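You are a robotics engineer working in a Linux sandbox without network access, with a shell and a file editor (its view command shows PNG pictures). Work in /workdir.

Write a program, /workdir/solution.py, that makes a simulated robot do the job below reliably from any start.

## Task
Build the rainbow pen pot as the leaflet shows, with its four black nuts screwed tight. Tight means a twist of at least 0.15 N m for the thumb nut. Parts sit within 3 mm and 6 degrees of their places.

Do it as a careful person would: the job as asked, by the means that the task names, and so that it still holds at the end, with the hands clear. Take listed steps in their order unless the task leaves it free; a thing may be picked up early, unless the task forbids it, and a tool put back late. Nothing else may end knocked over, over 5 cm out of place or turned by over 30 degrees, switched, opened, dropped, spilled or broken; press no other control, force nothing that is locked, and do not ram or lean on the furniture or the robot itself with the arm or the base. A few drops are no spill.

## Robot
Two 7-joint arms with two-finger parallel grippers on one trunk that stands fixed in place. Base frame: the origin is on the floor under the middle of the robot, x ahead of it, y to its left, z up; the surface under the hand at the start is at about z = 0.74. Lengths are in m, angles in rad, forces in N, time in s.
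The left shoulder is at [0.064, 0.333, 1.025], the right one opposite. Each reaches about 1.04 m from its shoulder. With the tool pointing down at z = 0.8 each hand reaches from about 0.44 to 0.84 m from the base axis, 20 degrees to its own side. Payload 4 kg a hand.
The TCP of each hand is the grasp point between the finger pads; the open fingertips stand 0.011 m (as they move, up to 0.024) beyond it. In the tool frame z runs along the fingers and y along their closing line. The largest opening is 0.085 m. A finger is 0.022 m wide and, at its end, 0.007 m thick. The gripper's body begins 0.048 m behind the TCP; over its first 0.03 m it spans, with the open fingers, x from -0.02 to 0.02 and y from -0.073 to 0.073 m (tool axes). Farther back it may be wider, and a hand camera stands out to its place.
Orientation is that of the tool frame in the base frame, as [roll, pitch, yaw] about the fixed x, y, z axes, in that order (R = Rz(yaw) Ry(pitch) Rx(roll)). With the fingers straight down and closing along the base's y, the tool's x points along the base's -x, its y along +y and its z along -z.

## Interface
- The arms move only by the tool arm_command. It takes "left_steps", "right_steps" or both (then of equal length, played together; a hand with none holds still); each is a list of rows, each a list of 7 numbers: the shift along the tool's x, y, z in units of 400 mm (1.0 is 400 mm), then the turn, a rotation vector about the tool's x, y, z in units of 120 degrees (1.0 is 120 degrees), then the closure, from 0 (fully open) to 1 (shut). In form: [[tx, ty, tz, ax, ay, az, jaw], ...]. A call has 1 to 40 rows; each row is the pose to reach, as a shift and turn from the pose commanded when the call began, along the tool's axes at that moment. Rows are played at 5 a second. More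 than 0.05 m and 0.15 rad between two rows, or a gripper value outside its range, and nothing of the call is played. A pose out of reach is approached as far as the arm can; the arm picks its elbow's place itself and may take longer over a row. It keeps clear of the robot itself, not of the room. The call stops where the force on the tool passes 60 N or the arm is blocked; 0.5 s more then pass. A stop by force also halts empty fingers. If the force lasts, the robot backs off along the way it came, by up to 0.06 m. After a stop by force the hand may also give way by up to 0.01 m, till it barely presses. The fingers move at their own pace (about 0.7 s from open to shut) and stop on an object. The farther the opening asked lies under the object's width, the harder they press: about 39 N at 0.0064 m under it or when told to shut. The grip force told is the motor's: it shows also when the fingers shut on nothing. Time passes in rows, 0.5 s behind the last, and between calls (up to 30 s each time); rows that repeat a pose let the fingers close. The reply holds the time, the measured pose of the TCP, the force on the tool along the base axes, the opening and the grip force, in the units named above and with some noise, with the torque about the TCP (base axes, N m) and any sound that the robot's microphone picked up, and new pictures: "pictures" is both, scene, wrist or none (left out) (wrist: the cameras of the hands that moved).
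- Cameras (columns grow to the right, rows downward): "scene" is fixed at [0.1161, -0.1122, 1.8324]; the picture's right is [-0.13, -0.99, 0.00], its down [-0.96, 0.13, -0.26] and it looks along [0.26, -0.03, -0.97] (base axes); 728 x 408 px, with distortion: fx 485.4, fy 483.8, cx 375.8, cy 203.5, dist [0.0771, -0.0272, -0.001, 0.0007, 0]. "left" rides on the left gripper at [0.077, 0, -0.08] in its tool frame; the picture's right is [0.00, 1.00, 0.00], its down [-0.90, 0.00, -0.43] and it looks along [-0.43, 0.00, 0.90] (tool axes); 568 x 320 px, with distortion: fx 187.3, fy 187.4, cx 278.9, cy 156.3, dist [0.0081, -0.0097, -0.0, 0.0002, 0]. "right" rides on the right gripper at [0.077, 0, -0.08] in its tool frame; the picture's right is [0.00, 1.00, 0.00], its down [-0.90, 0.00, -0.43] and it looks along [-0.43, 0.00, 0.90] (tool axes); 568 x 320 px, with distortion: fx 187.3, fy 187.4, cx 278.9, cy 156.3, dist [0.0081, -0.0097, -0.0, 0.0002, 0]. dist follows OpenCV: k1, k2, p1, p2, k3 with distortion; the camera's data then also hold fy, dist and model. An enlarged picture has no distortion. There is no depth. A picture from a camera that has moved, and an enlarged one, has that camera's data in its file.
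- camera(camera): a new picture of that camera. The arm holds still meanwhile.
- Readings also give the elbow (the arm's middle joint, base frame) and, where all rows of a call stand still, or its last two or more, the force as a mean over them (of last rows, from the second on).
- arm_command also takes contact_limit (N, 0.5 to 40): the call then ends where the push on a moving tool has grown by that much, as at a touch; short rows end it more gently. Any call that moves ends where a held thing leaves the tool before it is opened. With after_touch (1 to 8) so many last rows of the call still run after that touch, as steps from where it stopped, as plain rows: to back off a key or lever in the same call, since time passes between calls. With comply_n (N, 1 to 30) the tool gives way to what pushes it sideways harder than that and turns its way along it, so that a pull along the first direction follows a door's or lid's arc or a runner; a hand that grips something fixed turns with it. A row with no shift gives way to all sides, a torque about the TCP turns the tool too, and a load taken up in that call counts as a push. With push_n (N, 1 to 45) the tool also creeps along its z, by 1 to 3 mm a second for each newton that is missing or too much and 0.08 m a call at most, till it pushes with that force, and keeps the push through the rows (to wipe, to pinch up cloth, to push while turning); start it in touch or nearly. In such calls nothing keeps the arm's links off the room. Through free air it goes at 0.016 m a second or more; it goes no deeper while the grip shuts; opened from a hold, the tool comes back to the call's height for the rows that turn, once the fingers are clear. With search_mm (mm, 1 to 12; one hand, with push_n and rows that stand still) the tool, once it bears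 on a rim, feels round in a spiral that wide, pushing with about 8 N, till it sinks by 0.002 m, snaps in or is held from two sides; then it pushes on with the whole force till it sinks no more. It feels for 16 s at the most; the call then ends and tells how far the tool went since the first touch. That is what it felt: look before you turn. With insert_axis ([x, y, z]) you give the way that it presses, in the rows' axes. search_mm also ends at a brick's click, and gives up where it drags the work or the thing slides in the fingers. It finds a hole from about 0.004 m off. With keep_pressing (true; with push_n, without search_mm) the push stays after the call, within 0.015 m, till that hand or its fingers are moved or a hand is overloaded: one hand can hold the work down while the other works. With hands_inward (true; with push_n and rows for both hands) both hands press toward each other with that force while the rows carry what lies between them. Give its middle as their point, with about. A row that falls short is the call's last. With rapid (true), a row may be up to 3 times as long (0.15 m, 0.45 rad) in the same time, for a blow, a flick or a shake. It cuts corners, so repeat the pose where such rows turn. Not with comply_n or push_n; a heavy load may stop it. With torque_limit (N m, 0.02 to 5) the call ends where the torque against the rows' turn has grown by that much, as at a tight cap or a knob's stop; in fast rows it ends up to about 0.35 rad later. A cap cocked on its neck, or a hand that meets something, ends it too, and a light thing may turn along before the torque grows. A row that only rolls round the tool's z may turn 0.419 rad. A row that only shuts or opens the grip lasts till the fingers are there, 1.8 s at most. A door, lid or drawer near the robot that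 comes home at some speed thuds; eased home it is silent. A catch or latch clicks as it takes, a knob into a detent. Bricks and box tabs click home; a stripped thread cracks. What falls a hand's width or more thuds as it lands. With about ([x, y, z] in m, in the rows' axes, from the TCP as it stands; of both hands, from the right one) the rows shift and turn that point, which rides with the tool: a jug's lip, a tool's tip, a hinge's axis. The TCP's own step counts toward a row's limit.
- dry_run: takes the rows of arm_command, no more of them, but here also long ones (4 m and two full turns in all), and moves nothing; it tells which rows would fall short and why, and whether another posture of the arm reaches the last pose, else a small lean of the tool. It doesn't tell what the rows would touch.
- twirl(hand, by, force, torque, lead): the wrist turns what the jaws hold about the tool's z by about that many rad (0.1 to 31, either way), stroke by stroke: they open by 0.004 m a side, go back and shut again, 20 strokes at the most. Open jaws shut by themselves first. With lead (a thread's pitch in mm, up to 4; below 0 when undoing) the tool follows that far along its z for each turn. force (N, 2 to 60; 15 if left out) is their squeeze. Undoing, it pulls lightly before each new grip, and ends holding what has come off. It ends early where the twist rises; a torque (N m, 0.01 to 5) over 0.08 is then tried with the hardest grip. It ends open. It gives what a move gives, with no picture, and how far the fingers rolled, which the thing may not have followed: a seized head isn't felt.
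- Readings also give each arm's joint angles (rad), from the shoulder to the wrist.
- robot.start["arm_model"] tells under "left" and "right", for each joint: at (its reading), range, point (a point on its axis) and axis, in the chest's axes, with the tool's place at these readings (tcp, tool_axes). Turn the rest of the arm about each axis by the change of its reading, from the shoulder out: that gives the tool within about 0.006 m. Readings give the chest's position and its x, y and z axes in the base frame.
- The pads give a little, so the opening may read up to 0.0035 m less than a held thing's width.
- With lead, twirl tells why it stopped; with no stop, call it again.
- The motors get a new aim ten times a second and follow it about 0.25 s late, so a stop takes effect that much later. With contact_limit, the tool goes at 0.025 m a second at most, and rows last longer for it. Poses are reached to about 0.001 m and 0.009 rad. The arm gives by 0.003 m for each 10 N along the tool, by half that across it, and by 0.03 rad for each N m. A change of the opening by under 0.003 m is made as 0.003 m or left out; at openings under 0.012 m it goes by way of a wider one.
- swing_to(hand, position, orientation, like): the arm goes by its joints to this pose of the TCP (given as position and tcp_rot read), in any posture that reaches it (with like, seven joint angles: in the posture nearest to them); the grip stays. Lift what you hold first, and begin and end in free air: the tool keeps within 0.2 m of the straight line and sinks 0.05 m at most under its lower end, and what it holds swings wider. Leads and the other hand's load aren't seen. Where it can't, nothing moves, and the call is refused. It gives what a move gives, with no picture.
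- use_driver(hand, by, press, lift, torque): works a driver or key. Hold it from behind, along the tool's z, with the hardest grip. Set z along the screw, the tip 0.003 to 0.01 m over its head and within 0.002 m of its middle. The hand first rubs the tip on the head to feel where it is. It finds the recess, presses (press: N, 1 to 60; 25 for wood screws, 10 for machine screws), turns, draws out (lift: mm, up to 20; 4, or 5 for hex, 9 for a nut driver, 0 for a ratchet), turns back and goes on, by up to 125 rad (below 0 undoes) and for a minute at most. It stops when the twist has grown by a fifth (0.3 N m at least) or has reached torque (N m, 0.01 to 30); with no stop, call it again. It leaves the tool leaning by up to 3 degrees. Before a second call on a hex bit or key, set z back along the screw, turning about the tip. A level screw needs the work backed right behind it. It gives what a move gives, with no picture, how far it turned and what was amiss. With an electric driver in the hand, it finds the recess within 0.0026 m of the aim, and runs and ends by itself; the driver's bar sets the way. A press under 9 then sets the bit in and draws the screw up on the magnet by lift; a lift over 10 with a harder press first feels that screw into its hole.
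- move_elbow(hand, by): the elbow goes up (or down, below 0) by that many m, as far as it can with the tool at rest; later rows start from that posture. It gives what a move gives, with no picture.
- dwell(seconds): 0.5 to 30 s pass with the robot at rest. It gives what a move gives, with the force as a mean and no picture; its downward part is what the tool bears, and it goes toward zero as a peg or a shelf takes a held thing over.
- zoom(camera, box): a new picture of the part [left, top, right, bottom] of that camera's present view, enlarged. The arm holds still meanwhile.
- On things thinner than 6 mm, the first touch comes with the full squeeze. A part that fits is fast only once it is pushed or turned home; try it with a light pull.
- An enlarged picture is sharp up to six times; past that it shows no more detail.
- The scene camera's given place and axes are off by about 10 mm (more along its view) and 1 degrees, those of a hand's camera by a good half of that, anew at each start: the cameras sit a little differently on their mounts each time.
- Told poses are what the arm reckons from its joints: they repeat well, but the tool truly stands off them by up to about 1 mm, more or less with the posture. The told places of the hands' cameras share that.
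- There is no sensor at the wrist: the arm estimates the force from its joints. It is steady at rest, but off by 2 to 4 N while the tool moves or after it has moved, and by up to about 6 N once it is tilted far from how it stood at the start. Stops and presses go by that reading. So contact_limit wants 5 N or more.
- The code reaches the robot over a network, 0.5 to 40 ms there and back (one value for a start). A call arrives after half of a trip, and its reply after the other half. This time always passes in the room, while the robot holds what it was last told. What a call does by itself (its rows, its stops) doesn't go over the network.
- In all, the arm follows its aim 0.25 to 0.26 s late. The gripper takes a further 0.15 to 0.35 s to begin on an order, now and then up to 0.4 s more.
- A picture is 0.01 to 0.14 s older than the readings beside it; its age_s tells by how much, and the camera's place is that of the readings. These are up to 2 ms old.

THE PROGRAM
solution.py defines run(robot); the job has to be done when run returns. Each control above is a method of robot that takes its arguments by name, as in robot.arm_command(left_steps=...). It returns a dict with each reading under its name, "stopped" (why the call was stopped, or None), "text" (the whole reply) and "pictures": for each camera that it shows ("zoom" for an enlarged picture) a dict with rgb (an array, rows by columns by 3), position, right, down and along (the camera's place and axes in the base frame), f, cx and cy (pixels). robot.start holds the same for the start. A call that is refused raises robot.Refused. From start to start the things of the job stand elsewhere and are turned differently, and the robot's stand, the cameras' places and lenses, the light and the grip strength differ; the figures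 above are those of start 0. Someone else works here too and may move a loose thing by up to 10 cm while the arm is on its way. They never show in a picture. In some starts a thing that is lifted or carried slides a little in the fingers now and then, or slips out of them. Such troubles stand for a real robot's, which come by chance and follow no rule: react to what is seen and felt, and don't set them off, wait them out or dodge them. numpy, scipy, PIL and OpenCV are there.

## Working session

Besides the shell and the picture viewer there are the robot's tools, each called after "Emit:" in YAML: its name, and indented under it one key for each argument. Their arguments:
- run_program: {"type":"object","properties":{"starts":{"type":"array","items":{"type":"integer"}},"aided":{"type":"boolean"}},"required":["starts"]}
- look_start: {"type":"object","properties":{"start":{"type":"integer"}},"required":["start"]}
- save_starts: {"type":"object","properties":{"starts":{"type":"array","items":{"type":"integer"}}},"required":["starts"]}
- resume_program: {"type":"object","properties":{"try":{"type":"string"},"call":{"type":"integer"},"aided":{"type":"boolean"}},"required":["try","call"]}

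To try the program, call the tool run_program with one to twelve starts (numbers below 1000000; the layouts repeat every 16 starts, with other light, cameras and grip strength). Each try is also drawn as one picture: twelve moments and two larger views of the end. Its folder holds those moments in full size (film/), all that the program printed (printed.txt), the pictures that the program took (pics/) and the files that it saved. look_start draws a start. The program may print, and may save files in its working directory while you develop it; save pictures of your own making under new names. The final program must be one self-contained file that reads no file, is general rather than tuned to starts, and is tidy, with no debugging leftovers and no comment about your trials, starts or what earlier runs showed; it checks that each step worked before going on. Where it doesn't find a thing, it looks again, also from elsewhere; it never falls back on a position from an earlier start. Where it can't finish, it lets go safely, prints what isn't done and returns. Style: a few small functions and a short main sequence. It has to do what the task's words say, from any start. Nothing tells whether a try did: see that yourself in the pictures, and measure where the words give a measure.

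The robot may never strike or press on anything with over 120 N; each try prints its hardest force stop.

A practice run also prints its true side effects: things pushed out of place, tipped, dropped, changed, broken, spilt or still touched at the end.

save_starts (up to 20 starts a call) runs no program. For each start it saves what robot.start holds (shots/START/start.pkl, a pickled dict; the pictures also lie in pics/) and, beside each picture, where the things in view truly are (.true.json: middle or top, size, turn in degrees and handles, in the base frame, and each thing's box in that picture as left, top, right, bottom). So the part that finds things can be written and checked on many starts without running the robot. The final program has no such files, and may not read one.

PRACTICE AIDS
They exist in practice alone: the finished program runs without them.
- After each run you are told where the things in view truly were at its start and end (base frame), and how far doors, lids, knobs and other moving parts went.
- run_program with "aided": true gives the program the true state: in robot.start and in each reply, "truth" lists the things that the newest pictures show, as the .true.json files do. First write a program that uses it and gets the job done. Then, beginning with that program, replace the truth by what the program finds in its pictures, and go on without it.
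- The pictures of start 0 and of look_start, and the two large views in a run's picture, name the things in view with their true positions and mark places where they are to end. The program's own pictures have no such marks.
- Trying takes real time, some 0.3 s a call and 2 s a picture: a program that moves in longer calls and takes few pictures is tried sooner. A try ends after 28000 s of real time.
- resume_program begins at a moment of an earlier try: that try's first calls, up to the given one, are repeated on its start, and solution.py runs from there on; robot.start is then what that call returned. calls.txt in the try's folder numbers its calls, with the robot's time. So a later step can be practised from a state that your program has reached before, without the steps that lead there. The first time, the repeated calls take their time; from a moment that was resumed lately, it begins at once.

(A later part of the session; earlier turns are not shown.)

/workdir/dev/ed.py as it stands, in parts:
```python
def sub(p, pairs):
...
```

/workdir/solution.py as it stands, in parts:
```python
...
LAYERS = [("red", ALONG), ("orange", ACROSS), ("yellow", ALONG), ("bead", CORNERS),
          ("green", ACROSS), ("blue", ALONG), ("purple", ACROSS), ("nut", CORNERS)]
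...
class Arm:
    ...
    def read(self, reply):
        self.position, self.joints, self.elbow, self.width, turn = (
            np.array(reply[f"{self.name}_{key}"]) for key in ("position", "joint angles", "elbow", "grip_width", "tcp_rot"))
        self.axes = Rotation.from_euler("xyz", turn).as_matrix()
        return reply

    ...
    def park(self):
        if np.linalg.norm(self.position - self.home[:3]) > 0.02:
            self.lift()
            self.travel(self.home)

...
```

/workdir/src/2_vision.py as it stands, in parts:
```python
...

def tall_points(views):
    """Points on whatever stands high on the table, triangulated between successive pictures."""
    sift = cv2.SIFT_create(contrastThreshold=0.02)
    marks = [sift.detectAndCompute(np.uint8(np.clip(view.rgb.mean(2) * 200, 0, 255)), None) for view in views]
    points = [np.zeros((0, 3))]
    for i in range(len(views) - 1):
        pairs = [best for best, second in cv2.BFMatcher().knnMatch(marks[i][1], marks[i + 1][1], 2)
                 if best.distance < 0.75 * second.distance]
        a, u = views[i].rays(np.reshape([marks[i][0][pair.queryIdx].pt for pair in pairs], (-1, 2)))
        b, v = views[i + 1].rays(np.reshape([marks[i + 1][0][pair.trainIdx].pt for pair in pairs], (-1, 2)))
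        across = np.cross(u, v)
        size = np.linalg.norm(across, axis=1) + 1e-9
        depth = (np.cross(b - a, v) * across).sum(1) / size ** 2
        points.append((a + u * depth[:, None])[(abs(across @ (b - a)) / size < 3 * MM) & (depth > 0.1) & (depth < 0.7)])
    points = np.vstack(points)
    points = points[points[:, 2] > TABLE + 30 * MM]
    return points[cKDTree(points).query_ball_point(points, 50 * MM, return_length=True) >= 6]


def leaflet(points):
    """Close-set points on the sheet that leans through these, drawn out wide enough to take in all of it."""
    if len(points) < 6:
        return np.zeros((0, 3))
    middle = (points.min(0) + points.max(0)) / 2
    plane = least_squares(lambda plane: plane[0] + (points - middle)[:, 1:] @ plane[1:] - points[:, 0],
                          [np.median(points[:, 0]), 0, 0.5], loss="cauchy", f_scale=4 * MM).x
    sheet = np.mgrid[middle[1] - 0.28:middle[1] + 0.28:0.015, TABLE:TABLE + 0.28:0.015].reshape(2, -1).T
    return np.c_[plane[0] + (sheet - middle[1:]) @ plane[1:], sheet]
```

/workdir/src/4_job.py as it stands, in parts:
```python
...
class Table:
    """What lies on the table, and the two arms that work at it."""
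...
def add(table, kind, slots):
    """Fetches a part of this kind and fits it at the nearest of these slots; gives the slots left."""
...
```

```bash
cd /workdir; head -c 29000 src/4_job.py
```

```text
# ---------------------------------------------------------------- gripping

class Grip:
    """A way to hold a part: with which arm, turned how far from it, shifted along it and leaning.

    With shut, the lowest edge of the closed fingers stands on the part instead.
    """

    def __init__(self, arm, part, turn, shift, lean, shut=False):
        self.arm, self.part, self.turn, self.lean = arm, part, turn, np.array(lean)
        self.opening, self.marks, self.slopes = 0 if shut else part.width + 10 * MM, None, None
        self.plain = arm.name == "right" and part.upright and not (shift or self.lean.any())
        ahead, _, up = tool_axes(0, lean)
        edge = -np.sign(up) * [11 * MM, self.opening / 2 + 7 * MM, 0]
        depth = 7 * MM if part.tipped and not part.round else part.height - 2 * MM + up @ edge
        offset = edge - up * part.height / 2 if shut else [0, 0, (depth - part.height / 2) / up[2]] - shift * ahead
        self.inside = offset + [0, 0, FINGERTIP]

    def aim(self, pose=None):
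        """The aim at which the fingers stand round the part at this pose, just clear of what it rests on."""
        pose = self.part.pose if pose is None else pose
        heading = pose[5] + self.turn
        lean = self.lean @ [unit(heading), unit(heading + np.pi / 2)]
        return np.r_[pose[:3] - tool_axes(heading, lean) @ self.inside, heading, lean]

    def cost(self, obstacles, pose=None):
        aim, part = self.aim(pose), self.part
        strain = max(self.arm.strain(aim), self.arm.strain(raised(aim, TRAVEL)))
        room = clearance(aim, self.opening, obstacles)
        missed = sum(np.exp(-abs(wrap(aim - tried, np.pi)) @ [50, 50, 0, 1.5, 2, 2])
                     for arm, tried in part.missed if arm is self.arm)
        lean = abs(self.lean + [0.45 * (part.round and not part.upright), 0]) @ [6, 15]
        return (strain / MM + max(0, 3 - room / MM) * 2 + max(0, 1 - room / 0.02) + abs(self.arm.twist(aim)) ** 3 / 20
                + 4 * (not self.plain) + lean + 50 * abs(self.inside[0]) + part.tipped * self.turn + 5 * missed)

    def holds(self):
        return self.arm.holds(self.part.width)

    def expect(self):
        """Sets the part's pose to where the hand should be holding it."""
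        self.part.pose = np.r_[self.arm.position + self.arm.axes @ self.inside, 0, 0, self.arm.measured()[3] - self.turn]

    def measure(self):
        """Finds how the part sits in the fingers while it still rests on the table; tells whether it sits well.

        The camera puts near and far things at slightly different places; the sticks tell by how much.
        """
        arm, part, planned, from_afar = self.arm, self.part, self.inside, self.part.pose[:3].copy()
        view = arm.look(part.bodies()[0])
        keep("held", held=(part.kind, part.pose), mount=self.arm.mount)
        fit(view, part, part.flat, [4 * MM, 2 * MM, MM])
        points, self.slopes = marks(view, part)
        self.marks, self.inside = (points - arm.position) @ arm.axes, (part.pose[:3] - arm.position) @ arm.axes
        if not part.round:
            arm.parallax.append((part.pose[:3] - from_afar) @ arm.axes[:, 0])
        self.inside[0] -= np.median(arm.parallax)
        self.turn = arm.measured()[3] - part.pose[5]
        note("held", part.kind, self.inside * 1000, agreement(view, part), self.arm.width, truth_in_hand(self.arm))
        return np.linalg.norm(self.inside - planned) < 5 * MM and agreement(view, part) > 0.45

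    def follow(self, view):
        """Allows for any slide in the fingers, by finding the part's edges again in a later picture."""
        slides = np.mgrid[-5:5.1:1, 0:1, -8:8.1:0.5].reshape(3, -1).T * MM
        pixels = view.project((self.marks + slides[:, None]) @ self.arm.axes.T + self.arm.position)
        likeness = (view.sample(view.slopes(), pixels) @ self.slopes.conj()).real / len(self.slopes)
        slide = slides[(likeness - abs(slides) @ [30, 0, 10]).argmax()]
        note("SLID" if np.linalg.norm(slide) > 0.6 * MM else "same", slide * 1000, likeness.max())
        self.marks, self.inside = self.marks + slide, self.inside + slide
        self.expect()

    def take(self):
        """Shuts the fingers on the part and lifts it; tells whether they hold it."""
        arm, aim = self.arm, self.aim()
        aim[3] = arm.aim[3] + wrap(aim[3] - arm.aim[3])
        start = aim - np.r_[tool_axes(aim[3], aim[4:])[:, 2], 0, 0, 0] * 22 * MM
        arm.move(raised(start, TRAVEL), hold=0)
        if arm.lower(start) and arm.lower(aim):
            arm.move(opening=0)
        if self.holds() and (not self.plain or self.measure()):
            return arm.move(raised(arm.aim, LOW), hold=0) and self.holds()
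        note("MISSED", self.part.kind, arm.width * 1000, (arm.position - aim[:3]) * 1000)
        self.part.missed.append((arm, aim))
        return False

    def release(self):
        """Opens the fingers, draws them back along their own line and lifts them."""
        self.arm.move(opening=self.opening)
        if self.lean.any():
            self.arm.move(self.arm.aim - np.r_[self.arm.axes[:, 2], 0, 0, 0] * 22 * MM, hold=0)
        self.arm.lift()


def grips(arm, part, shut=False):
    """The ways to take a part; one that is not upright needs a lean from which the hand can turn it over."""
    turns = np.linspace(0, 2 * np.pi, 2 if 5 in part.flat and not shut else 16, endpoint=False)
    shifts = [0] if shut else [0, -0.004, 0.004] if part.round else [0, -0.02, 0.02, -0.035, 0.035]
    leans = [lean for lean in LEANS if lean <= 0 or part.upright or not part.round]
    side_leans = LEANS[:3] if part.upright and not part.round else [0]
    return [Grip(arm, part, turn, shift, lean, shut)
            for turn, shift, *lean in itertools.product(turns, shifts, leans, side_leans)]


# ---------------------------------------------------------------- the table

class Table:
    """What lies on the table, and the two arms that work at it."""

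    def __init__(self, robot):
        self.left, self.right = Arm(robot, "left"), Arm(robot, "right")
        self.loose, self.strays, self.field, self.pot, self.leaflet = [], [], [], None, []
        self.surveys = itertools.cycle([(0.45, 0), (0.39, -0.08), (0.52, 0.08)])

    def use(self, arm):
        """Gets the other arm out of this one's way."""
        (self.left if arm is self.right else self.right).park()

    def sweep(self, arm, x, stations):
        """Pictures from above a row of stations, out with the camera on one side and back with it on the other."""
        self.use(arm)
        arm.lift()
        views = []
        for heading, row in ((-np.pi / 2, stations), (np.pi / 2, stations[::-1])):
            for y in row:
                arm.travel([x, y, 1.03, heading, 0, 0], opening=85 * MM)
                views.append(arm.look())
        if not arm.calibrated:
            arm.calibrated = calibrate(views, 30 * MM) and calibrate(views, 8 * MM)
            note("mount", arm.name, arm.mount * 1000, arm.calibrated)
        return views

    def survey(self):
        """Finds the loose parts, the base and the leaflet; each call looks from other places."""
        x, shift = next(self.surveys)
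        views = (self.sweep(self.left, x, np.array([-0.02, 0.2]) + shift)
                 + self.sweep(self.right, x, np.array([-0.55, -0.35, -0.15, 0.05]) + shift))
        if not len(self.leaflet):
            self.leaflet = leaflet(tall_points(views))
        things = distinct(sightings(views, 8 * MM, self.pot), self.leaflet)
        self.pot = self.pot or next((thing for thing in things if thing.kind == "wood"), None)
        self.loose, self.strays = [thing for thing in things if thing.kind != "wood"], []
        self.field += [corner[:2] for thing in things for corner in thing.bodies()[0][::6]]
        note("SURVEY", "".join(sorted(t.kind[:2] for t in self.loose)), len(self.loose), self.pot and self.pot.pose, len(self.leaflet))
        keep("survey", loose=[(t.kind, t.pose) for t in self.loose], leaflet=self.leaflet)

    def obstacles(self, part=None):
        """Points on everything but this part."""
        things = self.loose + self.strays + [self.pot]
        return np.vstack([self.leaflet] + [thing.rims() for thing in things if thing is not part])

    def within(self, spots):
        """Which spots lie in the area where parts have been seen, and so surely on the table."""
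        return Delaunay(self.field).find_simplex(spots) >= 0

    def best_grip(self, parts, shut=False):
        costs = {}
        for part in parts:
            points = self.obstacles(part)
            points = points[np.linalg.norm(points[:, :2] - part.pose[:2], axis=1) < 0.22]
            costs.update({grip: grip.cost(points) for arm in (self.right, self.left) for grip in grips(arm, part, shut)})
        best = min(costs, key=costs.get)
        note("grip", best.arm.name, best.part.kind, best.aim(), "shift", best.inside[0], "cost", costs[best], shut)
        return best

    def hover(self, grip):
        self.use(grip.arm)
        grip.arm.travel(raised(grip.aim(), TRAVEL), opening=grip.opening)

    def confirm(self, arm, part):
        """Looks at a part and round it; tells whether all lies as it was thought to."""
        found, unchanged = False, True
        for frame in (square(part.pose, 0.07), None):
            view = arm.look(frame)
            for thing in (thing for kind, _ in LAYERS for thing in find(view, kind, self.pot) if thing.apart(part) < 0.16):
                known = min((other for other in self.loose + self.strays if other.kind == thing.kind), key=thing.apart, default=None)
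                if known is None or known.apart(thing) > (40 if known is part and thing.score > 0.7 else 17) * MM:
                    note("STRAY", thing.kind, thing.pose[[0, 1, 5]], thing.score)
                    self.strays.append(thing)
                    unchanged = False
                elif known is part and agreement(view, thing := posture(view, thing)) > 0.5:
                    note("seen" if thing.upright else "TIPPED", thing.kind, (thing.pose - known.pose)[:2] * 1000, agreement(view, thing))
                    unchanged &= not part.moved(thing) and (part.tipped, part.upright) == (thing.tipped, thing.upright)
                    found = True
                    part.update(thing)
                elif known is not part and known.moved(thing):
                    known.update(thing)
                    unchanged = False
            if found:
                return unchanged
        note("LOST", part.kind, part.pose[[0, 1, 5]])
        self.loose.remove(part)
        return False

    def drag(self, part):
        """Draws a hemmed-in part into the open, with the fingertips on its top."""
        grip, others = self.best_grip([part], shut=True), cKDTree(self.obstacles(part)[:, :2])
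        ways = 45 * MM * unit(np.arange(12) * np.pi / 6).T
        room = [others.query(part.rims()[:, :2] + way * [[[0.2]], [[0.5]], [[1]]])[0].min(1).prod() for way in ways]
        way = ways[np.argmax(room * (0.1 + self.within(part.pose[:2] + ways)))]
        self.hover(grip)
        grip.arm.lower(raised(grip.arm.aim, grip.aim()[2] - 4 * MM))
        note("DRAG", part.kind, way, grip.arm.position - grip.aim()[:3])
        pressed = grip.arm.aim - [0, 0, 3 * MM, 0, 0, 0]
        grip.arm.move(pressed + np.r_[way, 0, 0, 0, 0], via=[pressed] * 2, step=0.006)
        grip.arm.lift()
        part.pose[:2] += 0.6 * way
        part.missed.clear()

    def approach(self, kind):
        """Hovers over a part of this kind till a picture confirms that it can be taken; gives the grip for it."""
        surveys = 0
        for _ in range(20):
            parts = [part for part in self.loose if part.kind == kind]
            if parts:
                self.hover(grip := self.best_grip(parts))
                if self.confirm(grip.arm, grip.part):
                    if len(grip.part.missed) < 2 and clearance(grip.aim(), grip.opening, self.obstacles(grip.part)) > MM:
                        return grip
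                    self.drag(grip.part)
            elif (surveys := surveys + 1) <= 3:
                self.survey()
        raise Unfinished(f"no {kind} part could be found and taken")

    def route(self, arm, goal):
        """A short curve to the goal that keeps off the pot, within the arm's reach and among the parts."""
        t, centre = np.linspace(0, 1, 40)[:, None], self.pot.pose[:2]
        knots = np.vstack([centre + np.mgrid[-0.4:0.41:0.1, -0.4:0.41:0.1].reshape(2, -1).T, arm.aim[:2], goal[:2]])
        curves = ((1 - t) ** 3 * arm.aim[:2] + 3 * t * (1 - t) ** 2 * knots[:, None, None]
                  + 3 * t ** 2 * (1 - t) * knots[:, None] + t ** 3 * goal[:2]).reshape(-1, len(t), 2)
        risk = (1 + np.clip(0.18 - np.linalg.norm(curves - centre, axis=2), 0, 0.1) * 100
                + 15 * ~self.within(curves)
                + 100 * (abs(np.linalg.norm(curves - arm.shoulder[:2], axis=2) - 0.48) > 0.22))
        steps = np.linalg.norm(np.diff(curves, axis=1), axis=2)
        return curves[(steps * (risk[:, 1:] + risk[:, :-1])).sum(1).argmin()]

    def carry(self, grip, goal):
        """Takes the held part above a goal, round the pot and low while there is room; tells whether it got there."""
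        arm = grip.arm
        path = np.linspace(raised(arm.aim, LOW), raised(arm.unwound(goal), LOW), 40)
        path[:, :2] = self.route(arm, goal)
        clear = [np.linalg.norm(aim[:2] - self.pot.pose[:2]) > 0.16 + abs(grip.inside[0]) and abs(aim[4:]).sum() < 0.1
                 and clearance(aim, grip.opening, self.leaflet) > 0.02 for aim in path]
        low = (clear + [False]).index(False)
        keep("route", path=path, low=low, pot=self.pot.pose, field=self.field, leaflet=self.leaflet)
        arrived = low == 0 or arm.move(path[low - 1], via=path[:low])
        if arm.empty() or arrived and all(clear):
            return not arm.empty()
        rest = [raised(aim, TRAVEL) for aim in path[min(low, len(path) - 1):]]
        return arm.lift() and arm.travel(rest[-1], via=rest, step=0.025)

    def free_place(self, grip):
        """A pose on the table, clear of everything, at which the right hand can take the part plainly."""
        part, points = grip.part, self.obstacles(grip.part)
        spots = np.mgrid[0.2:0.8:0.02, -0.7:0.3:0.02].reshape(2, -1).T
        spots = spots[self.within(spots)]
        others, away = cKDTree(points[:, :2]), np.linalg.norm(spots - self.pot.pose[:2], axis=1)
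        awkward = sum(np.maximum(0, abs(np.linalg.norm(spots - arm.shoulder[:2], axis=1) - 0.47) - 0.16)
                      for arm in (self.right, grip.arm))
        choices = []
        for yaw in part.pose[5] + np.arange(-3, 3.1, 0.5):
            line = np.linspace(-0.5, 0.5, 5)[:, None] * (part.size[0] - part.size[1]) * unit(yaw)
            room = (others.query(spots[:, None] + line)[0] * self.within(spots[:, None] + line)).min(1)
            costs = (np.maximum(0, 45 * MM - room) + np.maximum(0, 0.17 - away) / 2 + awkward) / MM + 5 * away
            for number in costs.argsort()[:60:4]:
                pose = np.r_[spots[number], TABLE + part.height / 2, 0, 0, yaw]
                choices.append((costs[number] + grip.cost(points, pose) + abs(yaw - part.pose[5]) / 3, pose))
        note("free", *min(choices, key=lambda choice: choice[0]))
        return min(choices, key=lambda choice: choice[0])[1]

    def put_down(self, grip):
        """Lays what the hand carries on a free place of the table, right side up if it was tipped, and lets go."""
        arm, part = grip.arm, grip.part
        carried = arm.opening == 0 and not arm.empty() and arm.position[2] > TABLE + 40 * MM
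        if carried:
            if not part.upright:
                grip.lean = np.array([min(grip.lean[0] + 1.25, 0.95), 0] if part.round else [0, 0.85])
            pose = self.free_place(grip)
            if self.carry(grip, grip.aim(pose)) or not arm.empty():
                arm.lower(raised(arm.aim, grip.aim(pose)[2] - 2 * MM))
            self.loose = [other for other in self.loose if other is not part] + [Thing(part.kind, *pose[[0, 1, 5]])]
        lost = arm.empty()
        grip.release()
        if lost:
            note("EMPTY", part.kind)
            self.survey()


# ---------------------------------------------------------------- building

def layers():
    """The leaflet's steps: each one's kind of part and its slots, as poses on the base."""
    floor = 9 * MM
    for kind, places in LAYERS:
        height = np.ptp(SHAPES[kind][:, 2])
        yield kind, [np.array([x, y, floor + height / 2 + THREAD * (kind == "nut"), 0, 0, yaw]) for x, y, yaw in places]
        floor += height


def above(arm, pot, slot):
    """The aim above a slot with the camera along it, or for a corner slot looking across the pot."""
    aims = [np.r_[place(slot[:3], pot.pose)[:2], TRAVEL, pot.pose[5] + slot[5] + turn, 0, 0] for turn in (0, np.pi)]
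    if slot[0] and slot[1]:
        aims = [np.r_[aims[0][:3], pot.pose[5] + np.arctan2(*way), 0, 0] for way in ([0, -slot[0]], [-slot[1], 0])]
    return min(aims, key=lambda aim: abs(arm.twist(aim)))


def locate_pot(table, slot=np.zeros(6), grip=None):
    """Measures the pot from above this slot, and how the part in this grip sits."""
    arm, pot, enough = table.right, table.pot, 0.55
    for _ in range(4):
        arm.travel(above(arm, pot, slot))
        if grip and not grip.holds():
            return
        held, before = [grip.part] if grip else [], pot.pose.copy()
        if grip:
            grip.expect()
        view = arm.look(np.vstack([body for thing in [pot] + held for body in thing.bodies()]))
        if grip:
            grip.follow(view)
        keep("pot", pot=(pot.pose, pot.solids), held=grip and (grip.part.kind, grip.part.pose), mount=arm.mount)
        fit(view, pot, pot.flat, [5 * MM, 2 * MM, MM], held)
        note("pot", (pot.pose - before)[[0, 1, 5]] * 1000, agreement(view, pot, held))
        if abs(pot.pose - before) @ [1, 1, 0, 0, 0, POST] < 4 * MM and agreement(view, pot, held) > enough:
            return
        if agreement(view, pot, held) < 0.65:
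            search(arm.look(), pot)
            enough = 0.4
            note("SEARCH", (pot.pose - before)[[0, 1, 5]] * 1000)
    raise Unfinished("the pot could not be made out")


def thread_on(table, grip, slot):
    """Lowers the held part over its posts, feeling round for them if it lands on top; tells whether it went down."""
    arm, part, pot = grip.arm, grip.part, table.pot
    if not table.carry(grip, above(arm, pot, slot)):
        return False
    locate_pot(table, slot, grip)
    turn = 0 if part.round else wrap(pot.pose[5] + slot[5] - part.pose[5], np.pi)
    aim = grip.aim(np.r_[place(slot[:3], pot.pose), 0, 0, part.pose[5] + turn])
    height = aim[2] + TABLE + 125 * MM - (place(slot[:3], pot.pose)[2] - part.height / 2)
    for touch in range(7 if part.kind == "nut" else 14):
        spot = aim + np.r_[0.8 * MM * np.sqrt(touch) * unit(aim[3] + 0.7 + 2.4 * touch), 0, 0, 0, 0]
        if grip.holds() and arm.move(raised(spot, height), hold=0):
            arm.lower(spot)
        note("down", touch, (arm.measured() - aim)[:3] * 1000)
        if not grip.holds() or arm.position[2] - aim[2] < (3 if part.kind == "nut" else 7) * MM:
            return grip.holds()
        note("BLOCKED")
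        height = arm.position[2] + 3 * MM
    if part.kind == "nut":
        arm.move(arm.aim + [0, 0, 0, 1, 0, 0])      # a turn backward frees it, should it have caught the thread
    arm.lift()
    return False


def shows_new_part(table, kind, slot):
    """Whether the part just let go of is seen at its slot; if so, it is part of the pot from now on."""
    arm, pot = table.right, table.pot
    for attempt in range(3):
        if attempt:
            locate_pot(table)
            arm.travel(np.r_[place(slot[:3], pot.pose)[:2], TRAVEL, 1.5 - attempt, 0, 0])
        pot.solids.append((kind, place(SHAPES[kind], slot)))
        view = arm.look(np.vstack(pot.bodies()))
        keep("new", pot=(pot.pose, pot.solids), mount=table.right.mount)
        fit(view, pot, pot.flat, [3 * MM, MM])
        note("new", kind, agreement(view, pot, last=True), agreement(view, pot))
        if agreement(view, pot, last=True) > 0.3:
            return True
        pot.solids.pop()
    return False


def rescue(table, kind):
    """Looks at the pot from all round for a part that has fallen onto it, and lifts that back to the table."""
    arm, pot, missed = table.right, table.pot, []
    for _ in range(3):
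        table.use(arm)
        views = []
        for heading in arm.bearing(pot.pose) + np.array([-2.1, -0.7, 0.7, 2.1]):
            arm.travel(np.r_[pot.pose[:2] + 0.02 * unit(heading), 0.95, heading, 0, 0], opening=85 * MM)
            views.append(arm.look(square(pot.pose, 0.12)))
        keep("rescue", kind=kind, pot=(pot.pose, pot.solids), mount=arm.mount)
        if not (part := fallen(views, kind, pot, table.loose)):
            return
        note("FALLEN", kind, part.pose)
        part.missed = missed
        table.hover(grip := table.best_grip([part]))
        missed.append((grip.arm, aim := grip.arm.unwound(grip.aim())))
        grip.arm.lower(raised(aim, aim[2] - 10 * MM))
        grip.arm.move(opening=0)
        note("GRABBED", grip.arm.width, grip.arm.position[2] - aim[2])
        grip.arm.lift()
        table.put_down(grip)


def add(table, kind, slots):
    """Fetches a part of this kind and fits it at the nearest of these slots; gives the slots left."""
    for _ in range(14):
        if kind != "nut" and sum(part.kind == kind for part in table.loose) < len(slots):
            rescue(table, kind)
        grip = table.approach(kind)
        slot = min(slots, key=lambda slot: np.linalg.norm(place(slot[:3], table.pot.pose) - grip.part.pose[:3]))
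        at_pot = False
        try:
            if grip.take() and grip.plain:
                at_pot = (thread_on(table, grip, slot)
                          or grip.arm.empty() and np.linalg.norm((grip.arm.position - table.pot.pose[:3])[:2]) < 0.08)
        finally:
            if not at_pot:
                table.put_down(grip)
        if at_pot:
            if kind == "nut" and grip.holds():
                grip.arm.twirl()
            grip.release()
            if shows_new_part(table, kind, slot):
                table.loose.remove(grip.part)
                return [other for other in slots if other is not slot]
            note("GONE", kind)
            table.survey()
    raise Unfinished(f"a {kind} part could not be fitted")


# ---------------------------------------------------------------- tightening

def steady(table, nuts):
    """The left hand takes one of these nuts from the side; gives the aim to go back to."""
    arm, points, choices = table.left, table.obstacles(), []
    for nut, heading in itertools.product(nuts, np.radians([-90, -105, -75])):
        along = np.r_[tool_axes(heading, 1.3 * unit(heading))[:, 2], 0, 0, 0]
        aim = np.r_[nut[:2], nut[2] + 3 * MM, heading, 1.3 * unit(heading)] - along * 11 * MM
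        room = clearance(aim, 44 * MM, points[(points[:, 2] > nut[2] - THREAD) & (np.linalg.norm(points - nut, axis=1) > 0.03)])
        choices.append((arm.strain(aim - along * 0.1) + max(0, 0.04 - room) + abs(heading + np.pi / 2) / 100, aim, along))
    _, aim, along = min(choices, key=lambda choice: choice[0])
    if arm.move(aim - along * 0.1, opening=44 * MM) and arm.lower(aim):
        arm.move(opening=0)
    note("steady", np.array([c[0] for c in choices]), aim, arm.width, arm.joints)
    return aim - along * 0.1


def tighten(arm, nut, helper):
    """Screws a nut down and firms it with a short stroke; tells whether it withstood both.

    The jaws close across the line to the helping hand, so that the pot cannot roll the nut out of them.
    """
    heading = wrap(np.arctan2(*(nut - helper.position)[1::-1]) + 0.8, np.pi) - 0.5
    aim = np.r_[nut[:2], nut[2] + 14 * MM, heading, 0, 0]
    arm.travel(raised(aim, TRAVEL), opening=36 * MM)

    def withstands(*stroke):
        arm.raise_elbow(0.1)
        return arm.width > 30 * MM and arm.lower(arm.unwound(aim)) and arm.twirl(*stroke)

    tight = any(withstands() for _ in range(5)) and any(withstands(0.6, twist) for twist in TWISTS)
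    note("TIGHT", tight)
    arm.move(opening=max(arm.opening, 36 * MM))
    arm.lift()
    return tight


def turn_pot(table):
    """Turns the pot half round on the table, by the top stick that suits the wrist's range best."""
    arm, pot = table.right, table.pot
    middle = arm.bearing(pot.pose) + np.pi / 2
    start = min((np.r_[place(slot[:3], pot.pose) + [0, 0, 20 * MM], middle + wrap(pot.pose[5] + slot[5] - middle, np.pi), 0, 0]
                 for kind, slots in layers() for slot in slots if kind in ("blue", "purple")), key=lambda aim: abs(aim[3] - middle))
    arm.travel(raised(start, TRAVEL), opening=30 * MM)
    if arm.lower(start) and arm.move(opening=0) and arm.holds(18 * MM):
        arm.move(np.r_[2 * pot.pose[:2] - start[:2], start[2], start[3] - np.pi, 0, 0], step=0.01, turn=0.08)
        pot.pose[5] += arm.aim[3] - start[3]
    note("turned", start, arm.aim, arm.joints)
    arm.move(opening=30 * MM)
    arm.lift()


def tighten_nuts(table):
    """Tightens the nuts on the pot's right half while the left hand holds it, and turns it round for the rest."""
    left, right, loose = table.left, table.right, set(range(4))
    for _ in range(7):
        locate_pot(table)
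        if not loose:
            return
        nuts = [place(slot[:3], table.pot.pose) for slot in dict(layers())["nut"]]
        on_right = {number for number in range(4) if nuts[number][1] < table.pot.pose[1] + 5 * MM}
        if not loose & on_right:
            turn_pot(table)
            continue
        right.travel(np.r_[nuts[min(loose & on_right)][:2], TRAVEL, -0.3, 0, 0])
        back = steady(table, [nut for number, nut in enumerate(nuts) if number not in on_right])
        try:
            loose -= set(itertools.takewhile(lambda number: left.holds(26 * MM) and tighten(right, nuts[number], left),
                                             sorted(loose & on_right)))
        finally:
            left.move(opening=44 * MM)
            left.move(back)
            left.park()
    if loose:
        raise Unfinished(f"{len(loose)} of the nuts could not be tightened")


def run(robot):
    table = Table(robot)
    try:
        for _ in range(3):
            if table.pot is None:
                table.survey()
        if table.pot is None:
            raise Unfinished("the base could not be found")
        for kind, slots in layers():
            while slots:
                slots = add(table, kind, slots)
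        tighten_nuts(table)
        print("The pot is built and its four nuts are tight.")
    except (Unfinished, robot.Refused) as reason:
        print("Not done:", reason)
    table.right.park()
```

```bash
cd /workdir; tail -c +29001 src/4_job.py
```

```text
(no output)
```

```bash
cd /workdir; cp -r src src_v6; python3 - <<'E'
import sys; sys.path.insert(0,'dev')
from ed import sub
sub('src/4_job.py', [
('''def run(robot):
    table = Table(robot)
    try:
''','''def run(robot):
    table, undone = Table(robot), [f"the {kind} layer" for kind, _ in LAYERS] + ["the tightening"]
    try:
'''),
('''                slots = add(table, kind, slots)
''','''                slots = add(table, kind, slots)
            undone.pop(0)
'''),
('''        print("Not done:", reason)
    table.right.park()''','''        print(f"Not done: {', '.join(undone)} ({reason}).")
    table.left.park()
    table.right.park()'''),
])
s=open('src/2_vision.py').read()
a=s.index('def tall_points'); b=s.index('def leaflet')
s=s[:a]+s[a:b].replace('marks','features')+s[b:]
open('src/2_vision.py','w').write(s)
E
cat > dev/final.sh <<'E'
#!/bin/bash
cd /workdir; cat src/[0-9]_*.py | grep -vE '^\s*(note|keep)\(' > solution.py; python3 -c "import solution"
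E
chmod +x dev/final.sh; dev/final.sh; wc solution.py; grep -nE 'note|keep\(|truth|open\(|print' solution.py; python3 -m pyflakes solution.py 2>&1 | head; awk 'length>130' solution.py | wc -l; awk 'length>120' solution.py | wc -l
python3 - <<'E'
import ast,collections,re
src=open('/workdir/solution.py').read(); t=ast.parse(src)
names=collections.Counter(re.findall(r'[A-Za-z_]\w*',src))
for n in ast.walk(t):
    if isinstance(n,(ast.FunctionDef,ast.ClassDef)) and names[n.name]<2: print('unused',n.name)
    if isinstance(n,ast.FunctionDef):
        st={x.id for x in ast.walk(n) if isinstance(x,ast.Name) and isinstance(x.ctx,ast.Store)}|{a.arg for a in n.args.args}
        ld={x.id for x in ast.walk(n) if isinstance(x,ast.Name) and isinstance(x.ctx,ast.Load)}
        if st-ld-{'_','self'}: print(n.name,st-ld-{'_'})
for n in t.body:
    if isinstance(n,ast.Assign):
        for x in n.targets:
            if isinstance(x,ast.Name) and names[x.id]<2: print('const',x.id)
import builtins,solution
glob=set(dir(solution))|set(dir(builtins))
allst={x.id for x in ast.walk(t) if isinstance(x,ast.Name) and isinstance(x.ctx,ast.Store)}|{a.arg for x in ast.walk(t) if isinstance(x,ast.arguments) for a in x.args+([x.vararg] if x.vararg else [])+([x.kwarg] if x.kwarg else [])}|{x.name for x in ast.walk(t) if isinstance(x,(ast.FunctionDef,ast.ExceptHandler))}
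print({x.id for x in ast.walk(t) if isinstance(x,ast.Name)}-glob-allst)
E
cat dev/log.py
```

```text
 1080  6869 55458 solution.py
1076:        print("The pot is built and its four nuts are tight.")
1078:        print(f"Not done: {', '.join(undone)} ({reason}).")
python3.13: No module named pyflakes
2
11
unused run
set()


# ======================= DEV WRAPPER =======================
import pickle, time, traceback, sys
class Rec:
    def __init__(s, robot):
        s.r = robot; s.start = robot.start; s.Refused = robot.Refused; s.log = [('start', {}, robot.start, '')]
    def __getattr__(s, name):
        f = getattr(s.r, name)
        def call(**kw):
            r = f(**kw)
            who = '/'.join(x.name for x in traceback.extract_stack()[-5:-1])
            d = dict(r); d.pop('text', None) if not r.get('stopped') and name == 'arm_command' and 'sound' not in r['text'] and 'heard' not in r['text'] else None
            s.log.append((name, kw, d, who))
            if r.get('stopped'): note('STOP', who, r['stopped'][:150])
            return r
        return call
REC = None
NOTES = []
def note(*a):
    t = next((e[2]['time'] for e in REC.log[::-1] if 'time' in e[2]), 0)
    NOTES.append('[%d %.0fs] ' % (len(REC.log) - 1, t) + ' '.join(str(np.round(x, 4).tolist()) if isinstance(x, (np.ndarray, float, np.floating)) else str(x) for x in a))
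def keep(tag, **kw): REC.log.append(('keep:' + tag, kw, {}, '')) if False else KEPT.append((tag, len(REC.log) - 1, pickle.dumps(kw)))
KEPT = []
_run = run
def run(robot):
    global REC
    REC = Rec(robot); t0 = time.time()
    try:
        _run(REC)
    except Exception:
        NOTES.append(traceback.format_exc()); print(traceback.format_exc()[-600:])
    finally:
        open('notes.txt', 'w').write('\n'.join(NOTES) + '\n')
        pickle.dump((REC.log, KEPT), open('log.pkl', 'wb'))
        print('wall %.0f cpu %.0f' % (time.time() - t0, time.process_time()))
def truth_in_hand(arm):
    t = REC.log[-1][2].get('truth') or []
    near = [o for o in t if 'centre' in o and 'base' not in o['name'] and np.linalg.norm(np.array(o['centre']) - arm.position) < 0.045]
    return [(((np.array(o['centre']) - arm.position) @ arm.axes * 1000).round(1).tolist(), o.get('tilt')) for o in near]
```

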